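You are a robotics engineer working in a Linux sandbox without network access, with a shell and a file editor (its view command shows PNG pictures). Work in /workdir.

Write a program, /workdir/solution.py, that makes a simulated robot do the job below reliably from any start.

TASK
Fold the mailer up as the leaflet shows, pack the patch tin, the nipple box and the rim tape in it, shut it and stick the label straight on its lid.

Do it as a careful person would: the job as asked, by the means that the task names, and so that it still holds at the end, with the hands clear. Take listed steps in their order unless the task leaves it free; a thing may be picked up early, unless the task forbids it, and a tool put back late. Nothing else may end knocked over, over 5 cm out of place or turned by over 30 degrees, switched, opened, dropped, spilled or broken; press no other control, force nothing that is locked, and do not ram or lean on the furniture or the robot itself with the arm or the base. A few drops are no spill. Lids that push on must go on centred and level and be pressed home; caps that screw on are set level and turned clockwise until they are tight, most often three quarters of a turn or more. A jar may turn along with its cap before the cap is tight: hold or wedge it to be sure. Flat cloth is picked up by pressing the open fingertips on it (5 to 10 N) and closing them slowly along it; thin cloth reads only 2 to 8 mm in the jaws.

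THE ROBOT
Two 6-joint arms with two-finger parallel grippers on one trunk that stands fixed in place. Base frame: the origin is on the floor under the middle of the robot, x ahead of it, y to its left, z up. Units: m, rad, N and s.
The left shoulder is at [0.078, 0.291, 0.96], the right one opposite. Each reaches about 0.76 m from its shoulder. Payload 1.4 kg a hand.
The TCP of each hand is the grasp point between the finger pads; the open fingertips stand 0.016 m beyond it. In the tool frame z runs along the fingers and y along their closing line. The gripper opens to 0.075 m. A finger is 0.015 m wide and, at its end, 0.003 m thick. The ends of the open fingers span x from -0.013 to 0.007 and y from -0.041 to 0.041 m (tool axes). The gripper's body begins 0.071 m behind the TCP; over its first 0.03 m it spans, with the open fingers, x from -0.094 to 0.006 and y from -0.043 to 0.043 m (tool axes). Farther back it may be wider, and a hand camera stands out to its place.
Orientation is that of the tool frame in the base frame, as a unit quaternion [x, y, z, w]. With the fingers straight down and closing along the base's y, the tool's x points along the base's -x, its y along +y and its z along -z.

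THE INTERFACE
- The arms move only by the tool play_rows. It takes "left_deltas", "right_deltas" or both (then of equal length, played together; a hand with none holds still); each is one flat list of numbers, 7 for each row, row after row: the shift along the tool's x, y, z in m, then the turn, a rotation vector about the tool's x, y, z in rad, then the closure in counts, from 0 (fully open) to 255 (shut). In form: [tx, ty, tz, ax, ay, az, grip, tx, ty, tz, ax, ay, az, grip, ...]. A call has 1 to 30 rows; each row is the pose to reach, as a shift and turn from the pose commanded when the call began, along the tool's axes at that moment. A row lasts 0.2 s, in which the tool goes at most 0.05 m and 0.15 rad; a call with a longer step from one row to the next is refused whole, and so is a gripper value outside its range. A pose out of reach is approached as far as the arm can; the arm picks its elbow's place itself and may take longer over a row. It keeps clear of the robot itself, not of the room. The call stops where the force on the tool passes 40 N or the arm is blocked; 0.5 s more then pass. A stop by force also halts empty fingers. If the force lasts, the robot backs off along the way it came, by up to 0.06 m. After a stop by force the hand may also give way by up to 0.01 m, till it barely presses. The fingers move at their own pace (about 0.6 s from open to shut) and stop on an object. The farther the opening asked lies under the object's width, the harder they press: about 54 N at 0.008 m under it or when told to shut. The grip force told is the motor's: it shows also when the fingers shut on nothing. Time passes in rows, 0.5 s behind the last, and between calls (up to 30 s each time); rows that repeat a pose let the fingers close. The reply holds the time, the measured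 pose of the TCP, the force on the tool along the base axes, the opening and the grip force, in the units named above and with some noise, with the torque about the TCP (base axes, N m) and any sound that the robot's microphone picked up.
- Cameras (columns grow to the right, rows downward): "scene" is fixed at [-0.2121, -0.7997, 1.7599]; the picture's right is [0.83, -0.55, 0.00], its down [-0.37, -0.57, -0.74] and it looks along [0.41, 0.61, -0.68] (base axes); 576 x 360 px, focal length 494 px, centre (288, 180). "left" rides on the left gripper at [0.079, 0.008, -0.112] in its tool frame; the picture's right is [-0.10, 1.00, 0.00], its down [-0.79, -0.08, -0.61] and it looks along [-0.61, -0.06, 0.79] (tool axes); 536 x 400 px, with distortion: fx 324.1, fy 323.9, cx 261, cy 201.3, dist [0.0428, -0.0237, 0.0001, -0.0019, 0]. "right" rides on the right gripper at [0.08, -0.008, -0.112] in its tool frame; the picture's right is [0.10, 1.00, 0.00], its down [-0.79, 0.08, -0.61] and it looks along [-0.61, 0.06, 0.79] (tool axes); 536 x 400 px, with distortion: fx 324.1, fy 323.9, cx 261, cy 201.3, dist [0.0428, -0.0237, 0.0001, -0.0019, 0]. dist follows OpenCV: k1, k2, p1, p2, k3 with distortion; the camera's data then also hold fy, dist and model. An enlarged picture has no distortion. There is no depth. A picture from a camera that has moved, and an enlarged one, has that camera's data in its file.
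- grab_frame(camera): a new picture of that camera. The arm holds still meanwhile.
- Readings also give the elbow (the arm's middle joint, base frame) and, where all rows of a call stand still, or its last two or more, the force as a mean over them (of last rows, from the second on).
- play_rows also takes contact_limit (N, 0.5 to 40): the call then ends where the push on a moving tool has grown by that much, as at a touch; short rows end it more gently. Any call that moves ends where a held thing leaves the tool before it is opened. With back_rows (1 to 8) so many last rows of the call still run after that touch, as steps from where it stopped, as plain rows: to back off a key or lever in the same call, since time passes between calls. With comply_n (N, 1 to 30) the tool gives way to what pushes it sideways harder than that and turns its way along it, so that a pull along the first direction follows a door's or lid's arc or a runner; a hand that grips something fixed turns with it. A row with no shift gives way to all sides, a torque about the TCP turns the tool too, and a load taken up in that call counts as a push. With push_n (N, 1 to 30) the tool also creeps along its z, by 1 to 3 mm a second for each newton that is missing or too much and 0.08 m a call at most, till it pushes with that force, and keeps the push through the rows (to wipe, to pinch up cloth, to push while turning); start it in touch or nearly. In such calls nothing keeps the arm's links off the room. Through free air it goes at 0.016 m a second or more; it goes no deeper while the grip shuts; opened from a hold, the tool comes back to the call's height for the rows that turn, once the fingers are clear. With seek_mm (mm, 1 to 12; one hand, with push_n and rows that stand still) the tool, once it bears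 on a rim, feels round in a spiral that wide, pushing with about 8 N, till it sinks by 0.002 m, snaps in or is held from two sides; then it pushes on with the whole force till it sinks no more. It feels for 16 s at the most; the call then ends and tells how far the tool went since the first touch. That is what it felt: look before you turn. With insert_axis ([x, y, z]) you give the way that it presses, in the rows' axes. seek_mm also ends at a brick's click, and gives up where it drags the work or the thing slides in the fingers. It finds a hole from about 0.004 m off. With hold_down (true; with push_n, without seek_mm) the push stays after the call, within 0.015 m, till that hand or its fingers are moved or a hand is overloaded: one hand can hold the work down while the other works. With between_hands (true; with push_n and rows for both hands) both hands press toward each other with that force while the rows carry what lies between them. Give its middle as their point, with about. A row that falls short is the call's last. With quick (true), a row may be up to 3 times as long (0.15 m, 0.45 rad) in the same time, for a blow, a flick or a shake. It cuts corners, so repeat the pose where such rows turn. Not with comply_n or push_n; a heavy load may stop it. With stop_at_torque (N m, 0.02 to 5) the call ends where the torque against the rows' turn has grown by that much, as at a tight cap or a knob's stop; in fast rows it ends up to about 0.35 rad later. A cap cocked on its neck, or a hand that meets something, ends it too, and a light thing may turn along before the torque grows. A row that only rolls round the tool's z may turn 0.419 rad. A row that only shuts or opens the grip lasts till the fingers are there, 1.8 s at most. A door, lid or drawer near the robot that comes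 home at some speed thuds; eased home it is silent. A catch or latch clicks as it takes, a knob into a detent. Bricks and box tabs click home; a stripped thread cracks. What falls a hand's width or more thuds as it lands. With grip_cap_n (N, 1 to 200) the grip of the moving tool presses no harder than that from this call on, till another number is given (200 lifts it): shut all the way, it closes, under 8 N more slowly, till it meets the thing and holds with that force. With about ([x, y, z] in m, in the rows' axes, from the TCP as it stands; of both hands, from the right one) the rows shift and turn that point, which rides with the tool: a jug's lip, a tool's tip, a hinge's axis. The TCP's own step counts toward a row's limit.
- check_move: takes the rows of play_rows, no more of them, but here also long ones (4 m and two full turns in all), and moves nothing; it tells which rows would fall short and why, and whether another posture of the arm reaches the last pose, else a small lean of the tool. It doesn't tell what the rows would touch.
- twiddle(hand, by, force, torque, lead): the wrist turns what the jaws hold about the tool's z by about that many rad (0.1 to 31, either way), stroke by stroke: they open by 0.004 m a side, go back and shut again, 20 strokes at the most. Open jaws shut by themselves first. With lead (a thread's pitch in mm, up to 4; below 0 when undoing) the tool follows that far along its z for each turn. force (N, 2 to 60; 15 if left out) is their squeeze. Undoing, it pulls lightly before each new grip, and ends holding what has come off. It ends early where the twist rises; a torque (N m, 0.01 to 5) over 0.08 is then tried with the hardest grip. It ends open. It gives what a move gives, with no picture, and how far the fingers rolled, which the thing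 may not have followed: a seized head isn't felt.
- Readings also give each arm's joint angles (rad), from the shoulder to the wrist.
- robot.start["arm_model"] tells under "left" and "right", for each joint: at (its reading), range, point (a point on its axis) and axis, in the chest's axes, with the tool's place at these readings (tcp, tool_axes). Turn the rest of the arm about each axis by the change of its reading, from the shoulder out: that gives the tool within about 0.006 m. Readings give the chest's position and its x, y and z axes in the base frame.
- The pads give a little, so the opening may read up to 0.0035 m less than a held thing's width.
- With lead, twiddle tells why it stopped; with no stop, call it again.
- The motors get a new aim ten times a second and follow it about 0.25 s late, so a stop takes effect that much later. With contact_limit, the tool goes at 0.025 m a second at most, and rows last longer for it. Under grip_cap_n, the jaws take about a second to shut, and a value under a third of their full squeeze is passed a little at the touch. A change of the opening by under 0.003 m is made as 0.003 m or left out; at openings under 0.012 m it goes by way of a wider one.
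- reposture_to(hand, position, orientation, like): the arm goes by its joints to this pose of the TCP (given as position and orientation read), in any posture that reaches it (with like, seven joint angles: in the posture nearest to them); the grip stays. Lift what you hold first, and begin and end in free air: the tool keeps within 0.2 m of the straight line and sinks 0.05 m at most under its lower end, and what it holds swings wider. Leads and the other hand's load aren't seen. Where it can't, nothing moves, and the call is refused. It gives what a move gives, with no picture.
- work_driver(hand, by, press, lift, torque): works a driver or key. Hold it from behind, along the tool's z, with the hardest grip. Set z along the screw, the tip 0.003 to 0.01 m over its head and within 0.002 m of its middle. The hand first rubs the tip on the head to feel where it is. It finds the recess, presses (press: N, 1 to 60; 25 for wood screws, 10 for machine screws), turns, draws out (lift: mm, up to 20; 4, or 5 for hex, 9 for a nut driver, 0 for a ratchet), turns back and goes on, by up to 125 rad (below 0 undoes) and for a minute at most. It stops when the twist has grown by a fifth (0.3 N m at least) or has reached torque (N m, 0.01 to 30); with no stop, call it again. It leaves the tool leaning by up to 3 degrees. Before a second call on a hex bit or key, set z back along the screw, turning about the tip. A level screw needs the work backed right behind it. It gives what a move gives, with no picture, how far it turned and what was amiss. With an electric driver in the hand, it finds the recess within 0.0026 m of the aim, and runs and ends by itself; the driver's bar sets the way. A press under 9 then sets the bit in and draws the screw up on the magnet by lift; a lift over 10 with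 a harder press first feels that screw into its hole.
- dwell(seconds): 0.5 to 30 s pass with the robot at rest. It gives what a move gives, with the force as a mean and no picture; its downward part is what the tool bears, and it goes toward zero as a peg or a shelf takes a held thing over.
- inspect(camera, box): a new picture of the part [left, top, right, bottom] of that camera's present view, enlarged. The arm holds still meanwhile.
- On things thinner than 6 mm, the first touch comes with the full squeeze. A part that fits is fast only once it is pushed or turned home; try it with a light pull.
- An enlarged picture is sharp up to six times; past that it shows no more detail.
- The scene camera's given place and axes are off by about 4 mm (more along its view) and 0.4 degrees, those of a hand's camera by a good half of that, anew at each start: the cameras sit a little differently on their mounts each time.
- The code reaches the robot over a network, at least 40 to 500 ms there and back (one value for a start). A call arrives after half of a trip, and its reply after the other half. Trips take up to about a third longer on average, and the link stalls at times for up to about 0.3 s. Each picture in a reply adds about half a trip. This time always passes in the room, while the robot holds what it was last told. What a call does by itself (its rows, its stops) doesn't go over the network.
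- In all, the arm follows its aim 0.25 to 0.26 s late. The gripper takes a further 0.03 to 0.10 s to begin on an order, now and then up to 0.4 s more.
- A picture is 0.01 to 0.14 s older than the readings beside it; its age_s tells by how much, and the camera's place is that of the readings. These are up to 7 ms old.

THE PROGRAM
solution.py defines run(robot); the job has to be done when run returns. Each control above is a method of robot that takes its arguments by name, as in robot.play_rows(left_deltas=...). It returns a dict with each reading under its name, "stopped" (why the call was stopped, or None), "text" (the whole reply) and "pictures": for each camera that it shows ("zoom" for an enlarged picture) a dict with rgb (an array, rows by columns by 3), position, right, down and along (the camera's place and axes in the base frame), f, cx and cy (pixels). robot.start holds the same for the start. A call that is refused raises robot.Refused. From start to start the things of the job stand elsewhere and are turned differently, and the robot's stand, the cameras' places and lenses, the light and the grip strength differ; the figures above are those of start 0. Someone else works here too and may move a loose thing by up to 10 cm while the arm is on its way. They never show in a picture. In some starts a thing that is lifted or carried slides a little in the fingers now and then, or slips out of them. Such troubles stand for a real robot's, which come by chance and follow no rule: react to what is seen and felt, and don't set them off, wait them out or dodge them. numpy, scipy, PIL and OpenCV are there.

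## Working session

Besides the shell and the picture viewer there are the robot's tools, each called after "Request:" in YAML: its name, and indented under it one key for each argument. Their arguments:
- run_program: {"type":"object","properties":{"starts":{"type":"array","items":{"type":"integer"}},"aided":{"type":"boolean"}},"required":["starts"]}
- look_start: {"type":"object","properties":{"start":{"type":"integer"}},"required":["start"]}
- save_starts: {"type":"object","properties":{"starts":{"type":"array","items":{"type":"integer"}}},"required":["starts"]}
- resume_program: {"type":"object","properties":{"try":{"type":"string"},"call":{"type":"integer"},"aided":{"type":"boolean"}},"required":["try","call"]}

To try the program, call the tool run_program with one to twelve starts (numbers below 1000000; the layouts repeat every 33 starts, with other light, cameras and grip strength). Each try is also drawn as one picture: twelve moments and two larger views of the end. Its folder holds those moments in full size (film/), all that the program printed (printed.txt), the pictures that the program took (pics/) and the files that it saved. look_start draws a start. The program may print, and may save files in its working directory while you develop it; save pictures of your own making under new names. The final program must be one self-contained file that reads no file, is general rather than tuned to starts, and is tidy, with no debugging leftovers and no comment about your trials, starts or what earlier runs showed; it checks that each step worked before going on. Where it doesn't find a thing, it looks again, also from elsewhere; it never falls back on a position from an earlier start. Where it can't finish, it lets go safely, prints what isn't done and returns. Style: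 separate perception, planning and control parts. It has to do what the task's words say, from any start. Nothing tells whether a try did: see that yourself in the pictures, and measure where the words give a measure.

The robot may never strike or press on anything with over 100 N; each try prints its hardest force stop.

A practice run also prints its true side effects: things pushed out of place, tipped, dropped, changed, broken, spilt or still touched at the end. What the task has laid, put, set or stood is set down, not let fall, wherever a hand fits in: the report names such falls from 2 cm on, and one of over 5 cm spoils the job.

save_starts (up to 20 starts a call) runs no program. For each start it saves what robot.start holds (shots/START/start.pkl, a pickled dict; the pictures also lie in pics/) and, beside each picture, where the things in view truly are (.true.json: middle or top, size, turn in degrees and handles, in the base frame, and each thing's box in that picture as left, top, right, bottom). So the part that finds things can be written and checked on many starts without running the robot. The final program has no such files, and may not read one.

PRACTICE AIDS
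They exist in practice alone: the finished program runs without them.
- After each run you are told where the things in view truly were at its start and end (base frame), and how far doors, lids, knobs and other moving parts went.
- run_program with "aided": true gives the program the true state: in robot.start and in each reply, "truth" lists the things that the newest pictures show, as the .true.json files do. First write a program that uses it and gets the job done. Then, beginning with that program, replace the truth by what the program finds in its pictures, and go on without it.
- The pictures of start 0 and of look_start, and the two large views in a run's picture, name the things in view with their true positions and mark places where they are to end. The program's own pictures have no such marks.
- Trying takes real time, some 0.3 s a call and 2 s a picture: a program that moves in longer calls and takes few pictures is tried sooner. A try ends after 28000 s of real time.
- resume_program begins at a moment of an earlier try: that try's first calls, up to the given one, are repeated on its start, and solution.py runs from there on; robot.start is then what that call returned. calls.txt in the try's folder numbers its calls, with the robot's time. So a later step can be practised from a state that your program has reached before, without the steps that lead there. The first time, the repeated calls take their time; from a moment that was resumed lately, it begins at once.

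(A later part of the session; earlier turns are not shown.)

```bash
cd /workdir && cat p/i_strokes.py
```

```text
class Strokes:
    """Candidates for one piece of work by one hand: the same stations, each with its stage of the work,
    the opening and the mailer's shape there, but with other hand poses."""

    def __init__(self, touched, cost=0.0):
        self.touched, self.cost = touched, cost
        self.stations = []

    def add(self, stage, T, opening, shape):
        self.stations.append((stage, T, opening, shape))

    def clearances(self, space, arm, other, floor):
        """Each candidate's least clearance; one that falls under the floor is not followed further."""
        least = np.where(self.cost + np.zeros(len(self.stations[0][1])) < 1, 1.0, -1.0)
        for _, T, opening, shape in self.stations[::4] + self.stations[2::4] + self.stations[1::2]:
            alive = least > floor
            least[~alive] -= 0.001
            if alive.any():
                touched, card = shape.parted(self.touched)
                points = np.vstack([space.fixed(), card[card[:, 2] > space.table + 0.005]])
                least[alive] = np.minimum(least[alive], space.margin(arm, T[alive], opening, points, touched, other))
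        return least


class Stroke:
    """The candidate that was picked."""

    def __init__(self, arm, strokes, index, room, worth):
        self.arm, self.room, self.worth, self.panel, self.hold = arm, room, worth, strokes.touched[0], None
        self.stages, poses, self.openings, self.shapes = zip(*strokes.stations)
        self.poses = np.array([T[index] for T in poses])

    def __getitem__(self, stage):
        return self.poses[[name == stage for name in self.stages]]

    def shapes_in(self, stage):
        return [shape for name, shape in zip(self.stages, self.shapes) if name == stage]

    def opening(self, stage):
        return self.openings[self.stages.index(stage)]

    def swept(self):
        """Points that the arm passes."""
        return thinned(np.vstack([arm_points(self.arm, q, opening) for q, opening in zip(self.arm.solve(self.poses), self.openings)]), 0.02)


def search(space, arm, make, bounds, other=None):
    """The stroke with the most room for its cost that `make` gives for values within the bounds.
    `other` are the points that the other arm takes up, if it is at work."""
    random, (low, high) = np.random.default_rng(0), np.array(bounds, float).T
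    x, floor = random.uniform(low, high, (700, len(low))), -0.004
    for spread in (0.12, 0.06, 0.03, 0.0):
        strokes = make(*x.T)
        room = strokes.clearances(space, arm, other, floor)
        worth = np.minimum(room, 0.016) - strokes.cost + np.minimum(room - 0.006, 0) * 3
        order = np.argsort(-worth)
        stroke, floor = Stroke(arm, strokes, order[0], room[order[0]], worth[order[0]]), max(floor, min(room[order[:6]].min() - 0.002, 0.006))
        stroke.x, stroke.strokes, stroke.index = x[order[0]], strokes, order[0]
        if room.max() < -0.045:
            break
        x = x[np.tile(order[:6], 20)]
        x[6:] = np.clip(x[6:] + spread * (high - low) * random.normal(size=x[6:].shape), low, high)
    return stroke


def course(mailer, *changes, step=12):
    """The shapes on the mailer's way through the changes of its angles."""
    shapes = [mailer]
    for change in changes:
        start = shapes[-1]
        count = int(np.ceil(max(abs(value - start[name]) for name, value in change.items()) / step))
        shapes += [start.bent({name: start[name] + (value - start[name]) * k / count for name, value in change.items()})
                   for k in range(1, count + 1)]
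    return shapes


def thinned(points, cell):
    return points[np.unique(np.round(points / cell).astype(int), axis=0, return_index=True)[1]]


def clasp(x, z, slant, flip):
    """The tool in a panel's frame, with the tips at (x, z) on both faces; it comes in over the free end,
    slanted toward the panel's z by so many degrees. The sign of `flip` tells which way round it is."""
    back = vec(cosd(slant), 0, sind(slant))
    R = axes(-back, np.where(flip < 0, -1, 1)[..., None] * np.cross(back, EY))
    return pose(vec(x, 0, z) - R @ TIP, R)


def prod(x, y, tilt, aside, z, slant, flip):
    """The tool in a crease's frame, closing across the crease. A point at the fingers' ends, `aside` of their middle,
    is at (x, y, z), and the tool stands like a panel that is folded by `tilt`."""
    return shift(x, y, 0) @ turn(EZ, tilt) @ shift(5.5 * MM * np.abs(sind(slant)), -aside, 0) @ clasp(0, z, slant, flip)


def tilted(mailer, right, back, roll):
    """Tool orientations that lean by so many degrees to the mailer's right and back."""
    return mailer.T[:3, :3] @ leaning(np.hypot(right, back), np.degrees(np.arctan2(back, right)), roll)


def free_edge(name):
    return 69 * MM if kind(name) == "inner" else PANELS[name].length


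def pinches(mailer, name, lift, z, slant, flip):
    """One fingertip stands by the crease of a lying panel, the other at its free edge, and the hand rolls over the first."""
    length = free_edge(name) * cosd(mailer[name])
    span = min(OPEN, length + 3 * MM)
    level, C = 90 - np.degrees(CARD / span), mailer.crease(name)
    strokes = Strokes([name], np.abs(slant) * 0.0004 + np.abs(z) * 0.02 + (name == "front") * (np.abs(z) < 0.026))
    stations = [("in", 0.006, 0.02 + free_edge(name) * sind(mailer[name] + 12), 0), ("down", 0.006, 0, 0), ("down", 0, 0, 0)]
    stations += [("roll", 0, 0, roll) for roll in np.linspace(0, lift, 5)] + [("out", 0.006, 0.04, lift)]
    for stage, x, y, roll in stations:
        T = C @ prod(length - span + x, CARD / 2 + y, level + roll, span / 2, z, slant, flip)
        strokes.add(stage, T, span, mailer.bent({name: mailer[name] + roll}))
    return strokes


def turnings(mailer, name, ahead, there, back, along, slant, flip, depth=0.022):
    """The jaws go over a panel's cut edge (so far along it), shut, lead the card through the shapes `there` and `back`,
    and leave. They come in turned `ahead` of the panel, so that its edge lies on one finger and its face under the other."""
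    index = np.flatnonzero((RIM_PANEL == list(PANELS).index(name)) & (RIM_CREASE < 0))
    index = index[(along * (len(index) - 1)).astype(int)]
    rim, outward, way = RIM_POINT[index][:, [0, 2]], RIM_OUTWARD[index][:, [0, 2]], vec(cosd(slant), sind(slant))
    tips = rim - depth * way
    pad = [tips + up * way + across * way[:, ::-1] * [1, -1] for up in (-0.004, 0.6 * depth) for across in (-0.008, 0.008)]
    good = (dot(way, outward) > 0.45) & inside(PANELS[name].shape, np.array(pad)).all(0) & (tips[:, 0] > 0.018)
    strokes, grip, edge = Strokes([name], 1.0 * ~good), clasp(*tips.T, slant, flip), rim[:, 0]
    opening = 0.018 + depth * np.tan(np.radians(abs(ahead))) if ahead else 0.03
    T = mailer.frame(name) @ shift(edge) @ turn(EZ, ahead) @ shift(-edge, (edge - tips[:, 0]) * np.tan(np.radians(ahead)) / 2) @ grip
    strokes.add("in", T @ shift(z=-depth - 0.015), opening, mailer)
    strokes.add("over", T, opening, mailer)
    for stage, shape in [("there", shape) for shape in there] + [("back", shape) for shape in back]:
        T = shape.frame(name) @ grip
        strokes.add(stage, T, CARD, shape)
    strokes.add("open", T, 0.036, shape)
    strokes.add("out", T @ shift(z=-depth - 0.015), 0.036, shape)
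    return strokes


def against(F, outline, T, opening=0.0):
    """The poses T, shifted square to a panel till a finger just touches its outer face;
    also the fingers' points in the panel's frame, with a height of -1 where they are beside it."""
    up, side, share = grid(np.arange(0, 0.06, 0.004), SIDES, (0, 0.5, 1))
    across = side * (opening / 2 + 0.003 + np.maximum(0.17 * up, 0.33 * up - 0.0045))
    local = apply(inv(F) @ T, vec(0.0065 - share * (0.011 + up), across, TIP[2] - up))
    local[..., 1] = np.where(inside(outline, local[..., [0, 2]]), local[..., 1], -1)
    depth = np.maximum(local[..., 1].max(-1), -0.003) + CARD / 2
    return pose(-depth[:, None] * F[..., :3, 1]) @ T, local - (depth[:, None, None] - CARD / 2) * EY


def sweeps(shapes, name, reaches, z, *leans, foot=None):
    """The shut fingers go behind a panel, push on its outer face through the shapes and let it spring back.
    The leans are the tool's (to the right, to the back, roll) at first, and their change on the way. Where it leans over
    the panel, the fingers bear on the free edge. Where the panel stands on a wall that could give way, they slide down
    to that wall's `foot`, which draws the wall shut."""
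    first, change, length = np.array(leans[:3]), np.array(leans[3:]), PANELS[name].length
    strokes = Strokes([name], norm(change.T) * 0.00003 + (name == "front") * (np.abs(z) < 0.026))
    stations = [("there", *pair) for pair in zip(np.linspace(0, 1, len(shapes)), shapes)]
    stations += [("back", *station[1:]) for station in stations[-2::-1] if station[2][name] > sprung(shapes[-1][name]) - 22]
    for stage, share, shape in stations:
        F, R, reach = shape.frame(name), tilted(shape, *(first + share * change)), np.interp(share, (0, 0.6, 1), reaches)
        back = -R[..., 2] @ F[:3, :3]
        ahead = np.degrees(np.arctan2(back[:, 1], back[:, 0])).clip(0) * (foot is None)
        strokes.cost = strokes.cost + 0.00003 * ahead + (ahead > 70)
        if foot is not None:
            height = np.interp(shape[name], (0, 65, 125), (0.012, 0.02, 0.004)) if stage == "there" else 0.005
            z = foot - np.sign(foot) * (height + np.abs(R[:, 2, :2]) @ [0.0055, 0.003])
        F = F @ shift(length) @ turn(EZ, ahead) @ shift(-length)
        T, fingers = against(F, PANELS[name].shape, pose(place(F, vec(reach, 0, z)) - R @ TIP, R))
        if foot is not None and stage == "there":
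            above = np.abs(fingers[..., 2] - z[:, None])
            lever = np.where(fingers[..., 1] > -0.002 - 0.1 * above, above / fingers[..., 0].clip(0.005), 0).max(1)
            strokes.cost = strokes.cost + 0.02 * (lever * max(-cosd(shape[name]), 0.4) - 0.25).clip(0)
        if not share:
            under = pose(-0.009 * F[:, :3, 1]) @ T
            strokes.add("in", pose((length - reach + 0.012) * F[:, :3, 0]) @ under, 0.0, shape)
            strokes.add("under", under, 0.0, shape)
        strokes.add(stage, T, 0.0, shape)
    return strokes


def rolled(side, outer, over):
    """The angles of a side wall whose top and inner wall are bent over by so much together."""
    return {("outer", side): outer, ("top", side): over / 2, ("inner", side): over / 2}


def tipped(mailer, side, angle=7):
    """The mailer raised at one side, about the other side's lower edge."""
    edge = shift(-side * PANELS["base"].length)
    changes = {("outer", -side): max(angle, mailer["outer", -side]), ("outer", side): -3}
    return mailer.bent(changes, mailer.T @ edge @ turn(EY, -side * angle) @ inv(edge))


def rolls(mailer, side, z, slant, flip):
    """The shut fingers go under the side panel of the tipped mailer, lift the inner wall and carry it over the outer wall.
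    On the way they open, so that one comes to stand behind the outer wall, and then they close the two walls on each other."""
    name, C = ("inner", side), mailer.crease(("outer", side))
    strokes = Strokes([name] + [(part, side) for part in ("top", "outer", "front ear", "back ear")], np.abs(slant) * 0.0001 + np.abs(z) * 0.05)

    def add(stage, corner, tilt, opening, aside, shape):
        strokes.add(stage, C @ prod(*corner, tilt, aside, z, slant, flip), opening, shape)

    def face(shape, reach):
        return place(inv(C) @ shape.frame(name), [reach, -CARD / 2, 0])[:2]

    start = mailer if mailer["outer", side] + mailer[name] > 12 else tipped(mailer, side)
    edge = face(start, free_edge(name))
    add("in", (edge[0] + 0.012, 0.008), 52, 0.0, 0.003, start)
    add("under", (edge[0] - 0.3 * edge[1] - 0.012, 0.008), 52, 0.0, 0.003, start)
    for outer, over in ((14, 8), (22, 22), (32, 38), (45, 52), (58, 62), (70, 70), (80, 80), (87, 95)):
        shape, tilt, opening = mailer.bent(rolled(side, outer, over)), np.interp(outer, (30, 70), (52, 62)), np.interp(outer, (45, 68), (0, 0.05))
        way = max(outer + over, tilt + 10)
        corner = face(shape, free_edge(name)) - 0.036 * np.array([cosd(way), sind(way)])
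        add("lift" if outer < 20 else "over", corner, tilt, opening, opening / 2 + 0.003, shape)
    for over, reach, tilt in ((115, 0.034, 64), (135, 0.037, 70), (150, 0.042, 77), (165, 0.048, 84), (178, 0.052, 90)):
        shape = mailer.bent(rolled(side, 90, over))
        corner = face(shape, reach)
        opening = (CARD / 2 - corner[0]) / sind(tilt)
        add("close", corner, tilt, opening, opening / 2, shape)
    strokes.add("out", shift(z=0.06) @ strokes.stations[-1][1], 0.03, shape)
    return strokes


def grips(mailer, wall, shapes, z, slant, flip):
    """The jaws take the front wall or a finished side wall from above and keep it through the shapes."""
    single = wall == "front"
    touched = [wall] if single else [(part, wall[1]) for part in ("outer", "top", "inner", "front ear", "back ear")]
    strokes = Strokes(touched, np.abs(slant) * 0.0001 + single * (np.abs(z) < 0.028))
    grip = shift(y=0 if single else PANELS["top", 1].length / 2) @ clasp(0.048, z, slant, flip)
    strokes.add("in", mailer.frame(wall) @ shift(0.04) @ grip, 0.036, mailer)
    strokes.add("over", mailer.frame(wall) @ grip, 0.036, mailer)
    for shape in shapes:
        strokes.add("there", shape.frame(wall) @ grip, 0.01, shape)
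    strokes.add("out", shape.frame(wall) @ shift(0.04) @ grip, 0.036, shape)
    return strokes


def presses(shapes, x, y, way, slant, flip, opening=0.07):
    """Both open fingertips come down on card that lies flat, either side of (x, y), and stay on it through the shapes."""
    lying = [name for name in PANELS if all(abs(shape[crease]) < 3 for shape in shapes for crease in lineage(name))]
    spot = shift(x, y, CARD / 2) @ turn(EZ, way)
    soles = apply(spot, grid((-0.045, -0.033, 0.033, 0.045), (-0.012, 0.012), [0]).T)
    borne = np.any([inside(PANELS[name].shape, apply(inv(PANELS[name].flat), soles)[..., [0, 2]]) for name in lying], 0).all(1)
    local = spot @ turn(EX, 90) @ prod(0, 0, 90, 0, 0, slant, flip)
    strokes = Strokes(["base"], ~borne + 0.03 * np.hypot(x, y) + np.abs(slant) * 0.0002)
    strokes.add("in", shift(z=0.04) @ shapes[0].T @ local, opening, shapes[0])
    for shape in shapes:
        strokes.add("down", shape.T @ local, opening, shape)
    return strokes


def holds(shapes, line, x, y, *rest):
    """Presses that keep the mailer in place; the nearer to the line of a push (a point and a way), the better."""
    strokes = presses(shapes, x, y, *rest)
    if line:
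        strokes.cost = strokes.cost + 0.1 * np.abs(np.cross(vec(x, y, 0) - line[0], line[1])[:, 2])
    return strokes


class Slide:
    """Plans how the mailer slides over the table between the things. A place is (x, y, heading)."""

    CELL, CORNER = 0.002, np.array([-0.1, -0.8])

    def __init__(self, mailer, space):
        free = np.ones((600, 800), np.uint8)
        for points in space.things.values():
            low = points[points[:, 2] < space.table + 0.03]
            cv2.fillConvexPoly(free, cv2.convexHull(((low[:, :2] - self.CORNER)[:, ::-1] / self.CELL).astype(np.int32)), 0)
        self.room = cv2.distanceTransform(free, cv2.DIST_L2, 5) * self.CELL
        self.shape = thinned(mailer.bent({}, np.eye(4)).points() * [1, 1, 0], 0.02).astype(np.float32)
        self.start, self.height = np.r_[mailer.T[:2, 3], heading(mailer.T)], mailer.T[2, 3]
        self.nearest = space.front + (0.045 if mailer["front"] > 60 else 0.06)

    def poses(self, places):
        return shift(places[..., 0], places[..., 1], self.height) @ turn(EZ, places[..., 2])

    def clearance(self, places):
        points = apply(self.poses(places).astype(np.float32), self.shape)[..., :2]
        return sample(self.room, (points - self.CORNER)[..., ::-1] / self.CELL).min(-1)

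    def places(self, wish):
        """Free places, those nearest to the wish first."""
        places = wish + grid(np.arange(-3, 8) * 0.015, np.arange(-7, 8) * 0.02, np.arange(-7, 8) * 4).T
        places = places[places[:, 0] > self.nearest]
        cost = (((places - wish) / [0.02, 0.04, 8]) ** 2).sum(1) + (np.maximum(0.02 - self.clearance(places), 0) / 0.006) ** 4
        return places[np.argsort(cost)]

    def way(self, goal):
        """Poses from the start to the goal."""
        vias = (self.start + goal) / 2 + grid(np.arange(-3, 4) * 0.02, np.arange(-4, 5) * 0.02, np.arange(-3, 4) * 8).T
        ways = np.concatenate([np.linspace(self.start, vias, 6, False, axis=1), np.linspace(vias, goal, 7, axis=1)], 1)
        length = norm(np.diff(ways, axis=1) * [1, 1, 0.004]).sum(1)
        tight = (np.maximum(0.02 - self.clearance(ways), 0) ** 2).mean(1) * 1000
        return self.poses(ways[np.argmin(length + tight + (vias[:, 0] < self.nearest))])


def first(results):
    return next((result for result in results if result), None)


FLIP = (-1, 1)
BACK_EARS, FRONT_EARS = ([(name, -side) for side in SIDES] for name in ("back ear", "front ear"))


class Planner:
    """Finds a stroke for each piece of work on a given mailer; None where there is none."""

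    def __init__(self, space, arms):
        self.space, self.arms, self.need = space, arms, 0.004

    def own(self, name):
        """The arm on a side panel's side, or both for a panel in the middle."""
        return self.arms if isinstance(name, str) else [arm for arm in self.arms if arm.sign == -name[1]]

    def alone(self, makers, bounds, arms=None, other=None):
        found = [search(self.space, arm, make, bounds, other) for make in makers for arm in arms or self.arms]
        return max((stroke for stroke in found if stroke.room > self.need), key=lambda stroke: stroke.worth, default=None)

    def with_hold(self, makers, bounds, arms, pushes=False):
        """A stroke, and in its `hold` a press by the other hand that keeps the mailer in place meanwhile."""
        found = []
        for stroke in filter(None, (self.alone(makers, bounds, [arm]) for arm in arms)):
            tips = place(inv(stroke.shapes[0].T) @ stroke.poses, TIP)
            line = (tips[2], unit((tips[2] - tips[1]) * [1, 1, 0])) if pushes else None
            stroke.hold = self.alone([partial(holds, stroke.shapes[::3], line)], [(-0.19, 0.19), (-0.06, 0.12), (0, 180), (-45, 45), FLIP],
                                     [arm for arm in self.arms if arm is not stroke.arm], stroke.swept())
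            found += [stroke] if stroke.hold else []
        return max(found, key=lambda stroke: stroke.worth + stroke.hold.worth, default=None)

    def shove(self, mailer, way):
        return self.alone([partial(presses, [mailer.bent({}, T) for T in way])], [(-0.04, 0.04), (-0.015, 0.015), (0, 180), (-45, 45), FLIP])

    def pinch(self, mailer, name):
        half = 0.065 if name == "front" else 0.008 if kind(name) == "inner" else 0.012
        return first(self.alone([partial(pinches, mailer, name, lift)], [(-half, half), (-most, most), FLIP], self.own(name))
                     for most, lift in ((10, 55), (10, 45), (20, 45)))

    def front_sweep(self, mailer):
        return self.with_hold([partial(sweeps, course(mailer, {"front": 149}), "front", [0.054] * 3)],
                              [(-0.06, 0.06), (-25, 25), (-35, 0), (-180, 180), (0, 0), (-10, 25), (0, 0)], self.arms, True)

    def leads(self, mailer, name, ways):
        """Each way is an angle ahead and the changes there and back."""
        makers = []
        for ahead, there, back in ways:
            shapes = course(mailer.bent({name: mailer[name] + ahead}), *there)
            makers.append(partial(turnings, mailer, name, ahead, shapes, course(shapes[-1], *back)))
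        return self.alone(makers, [(0, 1), (-100, 100), FLIP], self.own(name))

    def carry(self, mailer, way):
        """Slides the mailer along by its front wall."""
        shapes = [mailer.bent({}, T) for T in way]
        return self.alone([partial(turnings, mailer, "front", 0, shapes, shapes[-1:])], [(0, 1), (-45, 45), FLIP])

    def back_lift(self, mailer, ear):
        """Leads the back wall up by its ear."""
        return first(self.leads(mailer, ear, [(20, [{"back": top, ear: last}], [{"back": 0.55 * top - 3}]) for last in (35, 55)])
                     for top in (92, 80, 70, 60) if 0.5 * top > mailer["back"] + 7)

    def back_fold(self, mailer, ear):
        """Leads the back wall on, far past upright; its ear is bent straight so that it passes over the side panel."""
        there = [{"back": 95, ear: 5}, {"back": 146, ear: -20}]
        return self.leads(mailer, ear, [(ahead, there, [{"back": 84, ear: 0}]) for ahead in (-min(20, mailer[ear]), 0)])

    def front_start(self, mailer):
        """The pinch of the front wall, if the sweep can follow it."""
        return self.front_sweep(mailer.bent({"front": 25})) and self.pinch(mailer, "front")

    def back_start(self, mailer):
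        """The pinch of a back ear by which the back wall can then be raised and folded."""
        return first(self.back_fold(mailer.bent({"back": 45, ear: 31}), ear) and self.back_lift(mailer.bent({ear: 21}), ear)
                     and self.pinch(mailer, ear) for ear in BACK_EARS)

    def ear_sweep(self, mailer, ear):
        low = min(PANELS[ear].low, PANELS[ear].high, key=lambda z: place(mailer.frame(ear), z * EZ)[2])
        shapes, side = course(mailer, {ear: 65}, {ear: 145, PANELS[ear].parent: 89}), ear[1]
        return self.with_hold([partial(sweeps, shapes, ear, (0.04, 0.036, 0.042), foot=low + np.sign(low) * 0.0035)],
                              [(0, 0), sorted((0, 50 * side)), (-45, 30), (-180, 180), sorted((-45 * side, 20 * side)), (-50, 30), (-90, 90)],
                              self.own(ear))

    def roll(self, mailer, side):
        """The roll of a side wall, while the other hand holds the front wall or the finished wall."""
        wall, (arm,) = ("outer", -side) if mailer["inner", -side] > 80 else "front", self.own(("outer", side))
        upright = mailer.bent({wall: 89})
        stroke = self.alone([partial(rolls, upright, side)], [(-0.042, 0.042), (-30, 30), FLIP], [arm])
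        if stroke:
            half = 0.07 if wall == "front" else 0.042
            stroke.hold = self.alone([partial(grips, mailer, wall, [upright, stroke.shapes[0], stroke.shapes[-1]])],
                                     [(-half, half), (-45, 45), FLIP], self.own(("outer", -side)), stroke.swept())
        return stroke if stroke and stroke.hold else None
```

```bash
cd /workdir && cat p/g_eyes.py p/h_plan.py p/j_job.py p/k_fold.py p/l_steps.py
```

```text
class Eyes:
    """Takes pictures and gives each its camera's true pose and a mask of the arms."""

    def __init__(self, rig):
        self.rig = rig
        self.wide = View(rig.robot.start["pictures"]["scene"])
        self.scene_error = np.eye(4)
        self.scene_doubt = np.r_[0.004, 0.004, 0.008, [0.007] * 3]
        for arm in rig.arms:
            view = View(rig.robot.start["pictures"].get(arm.side) or self.grab(arm.side))
            arm.mount = inv(arm.linkage.forward(arm.q)[0]) @ view.T

    def grab(self, camera):
        return self.rig.robot.grab_frame(camera=camera)["pictures"][camera]

    def zoom(self, camera, pixels, size):
        """An enlarged picture of the part around these pixels."""
        low, high = pixels.min(0), pixels.max(0)
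        half = size * np.clip(((high - low) / size).max() / 2, 0.085, 0.5)
        middle = np.clip((low + high) / 2, half, size - half)
        box = [int(round(value)) for value in (*(middle - half), *(middle + half))]
        return self.rig.robot.inspect(camera=camera, box=box)["pictures"]["zoom"]

    def scene(self, points=None, spare=0.02):
        """The scene camera's picture, enlarged round the points if there are any."""
        if points is None:
            view = View(self.grab("scene"))
        else:
            around = (points[:, None] + spare * np.vstack([np.eye(3), -np.eye(3)])).reshape(-1, 3)
            view = View(self.zoom("scene", self.wide.project(around, self.scene_error @ self.wide.T), self.wide.size))
        view.T, view.doubt = self.scene_error @ view.T, self.scene_doubt
        for arm in self.rig.arms:
            view.hide(arm_parts(arm, arm.q, arm.width), 0.008)
        return view

    def hand(self, arm):
        view, other = View(self.grab(arm.side)), self.rig.other(arm)
        view.q = arm.linkage.inverse(view.T @ inv(arm.mount))
        view.T = arm.camera(view.q)
        view.hide([apply(arm.true(view.q), part) for part in hand_parts(arm.width)[:5]])
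        view.hide(arm_parts(other, other.q, other.width), 0.008)
        return view


# ---------------------------------------------------------------- planning

def leaning(lean, toward, roll):
    """Tool orientations whose wrist leans from the vertical toward a heading, with the camera's side toward another."""
    up = vec(sind(lean) * cosd(toward), sind(lean) * sind(toward), cosd(lean))
    tilt = rot(unit(np.cross(EZ, up)) * np.radians(lean)[..., None])
    return tilt @ axes(-EZ, vec(cosd(roll), sind(roll), 0))


def hiding(arm, T, eye, points):
    """The share of the points that the arm hides from the eye, for each of its poses."""
    starts, ends = arm.linkage.bones(arm.solve(T))
    spine = np.concatenate([np.linspace(starts, ends, 5, axis=2).reshape(len(T), -1, 3), apply(T, grid((-0.05, 0.03), [0], (-0.1, -0.04)).T)], 1)
    return (norm(np.cross(spine[:, :, None] - eye, unit(points - eye))) < 0.055).any(1).mean(1)


def rest_pose(arm, eye, points):
    """A pose high up on the arm's own side in which it hides the least of these points from the eye."""
    x, y, lean = grid((0.2, 0.26, 0.32), (0.2, 0.3, 0.4, 0.5), (0, 30))
    z, home = 0.99 + lean * 0.002, np.degrees(np.arctan2(arm.linkage.foot[1] - y * arm.sign, arm.linkage.foot[0] - x))
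    T = pose(vec(x, y * arm.sign, z), leaning(lean, home, home))
    return T[np.argmin(hiding(arm, T, eye, points) + 9 * (arm.linkage.room(arm.solve(T)) < 0.08) + 0.2 * norm(vec(x - 0.24, y - 0.36, z - 0.99)))]


def watch_pose(space, arm, eye, mailer):
    """A pose at the mailer's side from which the hand sees it, out of the way of the other hand and of the eye."""
    x, y, z, lean, roll = grid((-0.15, -0.1, -0.05, 0), (0.19, 0.23, 0.27), (0.17, 0.21, 0.25), (0, 12, 24, 36), (-20, 0, 20))
    away, middle = np.degrees(np.arctan2(arm.sign * y, x - 0.01)), place(mailer.T, [0, 0.01, 0.05])
    T = pose(mailer.T[:3, 3] + vec(x, arm.sign * y, z), leaning(lean, away, away + roll))
    points, sight = mailer.points()[::4], place(inv(T), middle) - arm.mount[:3, 3]
    tight = np.maximum(0.025 - space.margin(arm, T, OPEN, np.vstack([space.fixed(), points])), 0)
    cost = 3 * hiding(arm, T, eye, points[::4]) + 3 * norm(unit(sight) - unit([-0.43, 0, 0.9])) + norm(sight) + np.abs(x + 0.07)
    return T[np.argmin(cost + 100 * tight + 10 * (0.13 - arm.sign * T[:, 1, 3]).clip(0))]


def viewpoints(arm, target, distances):
    """Hand poses from which its camera looks down at the target."""
    lean, toward, roll, distance = grid((10, 25, 40, 55), np.arange(0, 360, 30), np.arange(0, 360, 30), distances)
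    R = leaning(lean, toward, roll)
    sight = R @ unit([-0.5, 0, 0.87])
    return pose(target - sight * distance[:, None] - R @ arm.mount[:3, 3], R)[sight[:, 2] < -0.72]


def survey_poses(space, arm, blank, other, count):
    """Poses as unlike as may be from which a hand sees the flat blank, in the order of a short tour."""
    T = viewpoints(arm, place(blank, [0, 0.03, 0]), (0.27, 0.33))
    hand = apply(T, np.vstack(hand_parts(OPEN)))
    T = T[(hand[..., 2].min(1) > space.table + 0.11) & (hand[..., 0].max(1) < 0.64)]
    T = T[space.margin(arm, T, OPEN, space.fixed(), other=other) > 0.025]
    q = arm.solve(T)
    apart = norm((q[:, None] - q[None]) * [1, 1, 1, 1.2, 1.5, 0.6])
    chosen = [int(norm(q - arm.aim_q).argmin())]
    while len(chosen) < count:
        chosen.append(int(apart[chosen].min(0).argmax()))
    tours = [[chosen[0], *order] for order in itertools.permutations(chosen[1:])]
    return T[min(tours, key=lambda tour: np.abs(np.diff(q[tour + chosen[:1]], axis=0)).max(1).sum())]

# ---------------------------------------------------------------- the job

TABLE = 0.73


class Bench:
    """What is known of the bench, and the moves and looks that all steps share."""

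    def __init__(self, robot):
        self.rig = Rig(robot)
        self.eyes = Eyes(self.rig)
        self.space = Space(TABLE)
        self.planner = Planner(self.space, self.rig.arms)
        self.mailer = self.holder = None

    def others(self, arm):
        other = self.rig.other(arm)
        return arm_points(other, other.aim_q, other.opening)

    def obstacles(self):
        return np.vstack([self.space.fixed()] + ([self.mailer.points()] if self.mailer else []))

    def go(self, arm, T, opening=None):
        """Takes a hand through free air to a pose."""
        legs = self.space.route(arm, arm.solve(T), max(arm.opening, opening or 0), self.obstacles(), self.others(arm))
        self.rig.swing(arm, legs, opening)

    def rest(self, arm):
        """Takes a hand out of the way; once the mailer is known, to where the hand sees it."""
        eye = self.eyes.wide.T[:3, 3]
        T = watch_pose(self.space, arm, eye, self.mailer) if self.mailer else rest_pose(arm, eye, self.middle())
        distance, angle = gap(arm.aim, T)
        if distance > 0.03 or angle > 0.1:
            self.go(arm, T)

    def look(self, *worked):
        """Measures the mailer anew; `worked` are the creases that were bent since the last look."""
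        for arm in sorted(self.rig.arms, key=lambda arm: arm.aim[2, 3]):
            self.rest(arm)
        self.views = [self.eyes.scene(self.mailer.points(), 0.03)] + [self.eyes.hand(arm) for arm in self.rig.arms]
        self.track = Track(self.mailer, self.views, worked)
        self.mailer = self.track.mailer

    def middle(self):
        """Points all over the part of the table that both hands reach."""
        return grid(np.linspace(0.22, 0.72, 9), np.linspace(-0.3, 0.35, 11), [self.space.table]).T

    def survey(self):
        """Finds the blank and, from how the cameras see it, the errors of both arms and of the scene camera."""
        rig, eyes = self.rig, self.eyes
        for arm in sorted(rig.arms, key=lambda arm: -arm.sign * arm.aim[1, 3]):
            self.rest(arm)
        blank = Mailer(find_blank(eyes.scene(self.middle(), 0.04), self.space.table)[0][1])
        wide = eyes.scene(blank.points(), 0.04)
        blank = Fit(blank, [wide], doubts(0.03, 4), (25, 16, 10, 6, 4, 3, 2, 2)).mailer
        sightings, tips, fingertips = {arm: [] for arm in rig.arms}, {arm: [] for arm in rig.arms}, {}
        for arm in rig.arms:
            for T in survey_poses(self.space, arm, blank.T, self.others(arm), 7):
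                self.go(arm, T, OPEN)
                view = eyes.hand(arm)
                seen = sight_blank(view, blank, len(sightings[arm]) < 3)
                tips[arm].append(sight_fingertips(view, arm.mount))
                fingertips[arm] = np.ma.median(np.ma.masked_invalid(tips[arm]), 0).filled(np.nan)
                if seen:
                    sightings[arm].append((view, *seen))
                    blank.T, self.misfit = adjust(rig.arms, sightings, fingertips, blank.T)
            self.rest(arm)
        self.debug = sightings, tips
        fit = Fit(blank, [wide], doubts(), (20, 14, 9, 6, 4, 3, 2, 2))
        eyes.scene_error = wide.T @ twist(fit.cameras[0]) @ inv(wide.T) @ eyes.scene_error
        eyes.scene_doubt = np.r_[[0.0003] * 3, [0.0003] * 3]
        self.mailer, self.space.front = blank, blank.points()[:, 0].min()



class Hands(Bench):
    """The ways to move and bend the card."""

    def planned(self, plan, wish=(0.34, 0.03, -90)):
        """What the plan gives for the mailer where it lies, or else after it was moved to a better place."""
        for _ in range(4):
            stroke = plan(self.mailer)
            if stroke:
                return stroke
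            self.relocate(plan, np.array(wish))
        raise Trouble("the hands find no room for the work")

    def relocate(self, plan, wish):
        """Slides the mailer to a place near the wished one where the plan has room to spare."""
        mailer, planner, slide = self.mailer, self.planner, Slide(self.mailer, self.space)
        how, work = (planner.carry, partial(self.lead, linger=0)) if mailer["front"] > 60 else (planner.shove, self.shove)
        places = slide.places(wish)
        for need, count in ((0.009, 25), (0.006, 60), (0.004, 120)):
            planner.need = need
            stroke = first(plan(mailer.bent({}, slide.poses(goal))) and how(mailer, slide.way(goal)) for goal in places[:count])
            planner.need = 0.004
            if stroke:
                return work(stroke)
        raise Trouble("there is no place on the table where the hands reach the work")

    def shove(self, stroke):
        """Presses on the flat card and drags it along."""
        rig, arm, down = self.rig, stroke.arm, stroke["down"]
        tell("shove", stroke)
        drag = 6 * unit(np.gradient(place(down, TIP), axis=0) * [1, 1, 0]) * np.linspace(0.5, 1, len(down))[:, None]
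        self.reach(stroke)
        rig.move(arm, down[0], arm.pushing(down[0], -8 * EZ), speed=0.04)
        rig.move(arm, arm.pushing(down, drag - 8 * EZ), speed=0.06, spin=0.3)
        self.mailer = stroke.shapes[-1]
        rig.move(arm, arm.at, shift(z=0.05) @ down[-1])
        self.look()

    def reach(self, stroke):
        """Takes the hand to where the stroke begins; an idle hand that is in its way goes to rest first."""
        arm, T = stroke.arm, stroke.poses
        if self.holder is None and self.space.arm_margin(arm, arm.solve(T), T, max(stroke.openings), self.others(arm)).min() < 0.03:
            self.rest(self.rig.other(arm))
        self.go(arm, T[0], stroke.openings[0])

    @contextlib.contextmanager
    def held(self, hold, force=12):
        """One hand presses the mailer on the table while the other works."""
        rig, arm, T = self.rig, hold.arm, hold["down"][0]
        tell("hold", hold)
        self.reach(hold)
        rig.move(arm, T, arm.pushing(T, -force * EZ), speed=0.04)
        self.holder = arm
        try:
            yield
        finally:
            self.holder = None
            rig.move(arm, T, hold["in"])

    def pinch(self, stroke):
        """Raises a lying panel: it is squeezed between its edge and its crease, and the hand rolls over."""
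        rig, arm, roll, span = self.rig, stroke.arm, stroke["roll"], stroke.opening("in")
        tell("pinch", stroke)
        pivot = min(span / 2 * EY, -span / 2 * EY, key=lambda side: place(roll[-1], side)[2])
        pressed = arm.pushing(roll, -11 * EZ, TIP + pivot * np.r_[0.5, np.ones(len(roll) - 1)][:, None])
        self.reach(stroke)
        rig.move(arm, shift(z=0.004) @ stroke["down"][0], speed=0.05)
        rig.trim(arm, shift(z=0.004) @ stroke["down"][0])
        rig.move(arm, arm.pushing(stroke["down"], -4 * EZ), pressed[0], speed=0.03)
        rig.grip(arm, 0, grip_cap_n=8)
        rig.move(arm, pressed[1:], spin=0.4)
        state(self, arm, "rolled")
        rig.wait(2)
        rig.move(arm, roll[-1])
        rig.grip(arm, span)
        rig.move(arm, shift(z=0.04) @ arm.aim)
        self.mailer = self.mailer.bent({stroke.panel: sprung(stroke.shapes[-1][stroke.panel])})
        self.look(stroke.panel)

    def sweep(self, stroke, force=5, linger=6):
        """Pushes a panel over with the shut fingers while the other hand holds the mailer."""
        rig, arm, there = self.rig, stroke.arm, stroke["there"]
        tell("sweep", stroke)
        push = np.array([shape.frame(stroke.panel)[:3, 1] for shape in stroke.shapes_in("there")])
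        with self.held(stroke.hold):
            self.reach(stroke)
            rig.trim(arm, stroke["in"][0], 0.002)
            rig.move(arm, stroke["under"], there[0], speed=0.04)
            rig.move(arm, arm.pushing(there, push * force * np.linspace(0.2, 1, len(there))[:, None]), speed=0.06)
            state(self, arm, "swept"); shot(self, "swept")
            rig.wait(linger)
            rig.move(arm, stroke["back"])
            rig.move(arm, arm.aim @ shift(z=-0.03))
        self.mailer = self.mailer.bent({stroke.panel: sprung(stroke.shapes_in("there")[-1][stroke.panel])})
        self.look(stroke.panel)

    def lead(self, stroke, linger=6):
        """Takes a panel by its faces, leads it along the stroke and lets it go."""
        rig, arm = self.rig, stroke.arm
        tell("lead", stroke)
        self.reach(stroke)
        rig.trim(arm, stroke["in"][0], 0.002)
        rig.move(arm, stroke["over"], speed=0.04)
        rig.move(arm, stroke["there"][0], opening=0, grip_cap_n=30, speed=0.03)
        rig.move(arm, stroke["there"], speed=0.07, spin=0.5)
        rig.trim(arm, stroke["there"][-1], 0.003)
        state(self, arm, "led"); shot(self, "led")
        if linger:
            rig.wait(linger)
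            rig.move(arm, stroke["back"], speed=0.1)
        rig.grip(arm, stroke.opening("open"))
        rig.move(arm, stroke["out"])
        self.mailer = stroke.shapes[-1]
        self.look(*lineage(stroke.panel))

    @contextlib.contextmanager
    def gripped(self, hold):
        """One hand holds the mailer by a wall while the other works."""
        rig, arm = self.rig, hold.arm
        tell("grip", hold)
        self.reach(hold)
        rig.trim(arm, hold["in"][0], 0.002)
        rig.move(arm, hold["over"], hold["there"][0], speed=0.04)
        rig.trim(arm, hold["there"][0])
        rig.grip(arm, 0, grip_cap_n=30)
        self.holder = arm
        try:
            yield
        finally:
            self.holder = None
            rig.move(arm, hold["there"][-1])
            rig.grip(arm, hold.opening("out"))
            rig.move(arm, hold["out"])

    def roll(self, stroke):
        """Raises a side wall, rolls its top and inner wall over the ears and presses the tabs home."""
        rig, arm, hold = self.rig, stroke.arm, stroke.hold
        tell("roll", stroke)
        at = [90 * stroke.panel[1], 0, 50]
        with self.gripped(hold):
            rig.move(hold.arm, hold["there"][1], speed=0.03, spin=0.2)
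            self.reach(stroke)
            rig.trim(arm, stroke["in"][0], 0.002); shot(self, "in", at)
            rig.move(arm, stroke["under"], stroke["lift"], speed=0.04); shot(self, "lift", at)
            rig.move(hold.arm, hold.arm.pushing(hold["there"][0], -6 * EZ), speed=0.03, spin=0.2); shot(self, "down", at)
            for stage, T, opening, shape in zip(stroke.stages, stroke.poses, stroke.openings, stroke.shapes):
                if stage in ("over", "close"):
                    rig.move(arm, T, speed=0.05, opening=opening, grip_cap_n=25); state(self, arm, "plan %d %d" % (shape["outer", stroke.panel[1]], shape[stroke.panel])); shot(self, stage, at)
            rig.grip(arm, 0); state(self, arm); shot(self, "shut", at)
            rig.grip(arm, 0, grip_cap_n=50); state(self, arm); shot(self, "shut", at)
            rig.grip(arm, stroke.opening("out")); shot(self, "open", at)
            rig.move(arm, stroke["out"])
        self.mailer = stroke.shapes[-1]
        self.look(*lineage(stroke.panel))


class Folder(Hands):
    """Folds the mailer up, step by step as the leaflet shows."""

    def until(self, what, done, work, tries=3):
        for _ in range(tries):
            if done():
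                return
            work()
        if not done():
            raise Trouble(what)

    def raise_front(self):
        planner, wish = self.planner, (0.38, 0.02, -90)
        self.until("the front wall does not come off the table", lambda: self.mailer["front"] > 13,
                   lambda: self.pinch(self.planned(planner.front_start, wish)))
        self.until("the front wall does not stay up", lambda: self.mailer["front"] > 70,
                   lambda: self.sweep(self.planned(planner.front_sweep, wish)))

    def raise_back(self):
        planner, wish = self.planner, (0.33, 0.03, -90)

        def ear():
            return max(BACK_EARS, key=lambda name: self.mailer[name])

        def lift(mailer):
            return planner.back_lift(mailer, ear())

        self.until("no back ear comes off the table", lambda: self.mailer[ear()] > 13 or self.mailer["back"] > 20,
                   lambda: self.pinch(self.planned(planner.back_start, wish)))
        self.until("the back wall does not rise", lambda: self.mailer["back"] > 36, lambda: self.lead(self.planned(lift, wish)), 4)
        self.until("the back wall does not stay up", lambda: self.mailer["back"] > 70,
                   lambda: self.lead(self.planned(lambda mailer: planner.back_fold(mailer, ear()), wish)))

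    def turn_ears_in(self):
        for ear in BACK_EARS + FRONT_EARS:
            self.until("an ear does not stay in", lambda: self.mailer[ear] > 62,
                       lambda: self.sweep(self.planned(lambda mailer: self.planner.ear_sweep(mailer, ear), (0.37, 0.02, -90)), 1, 2))
```

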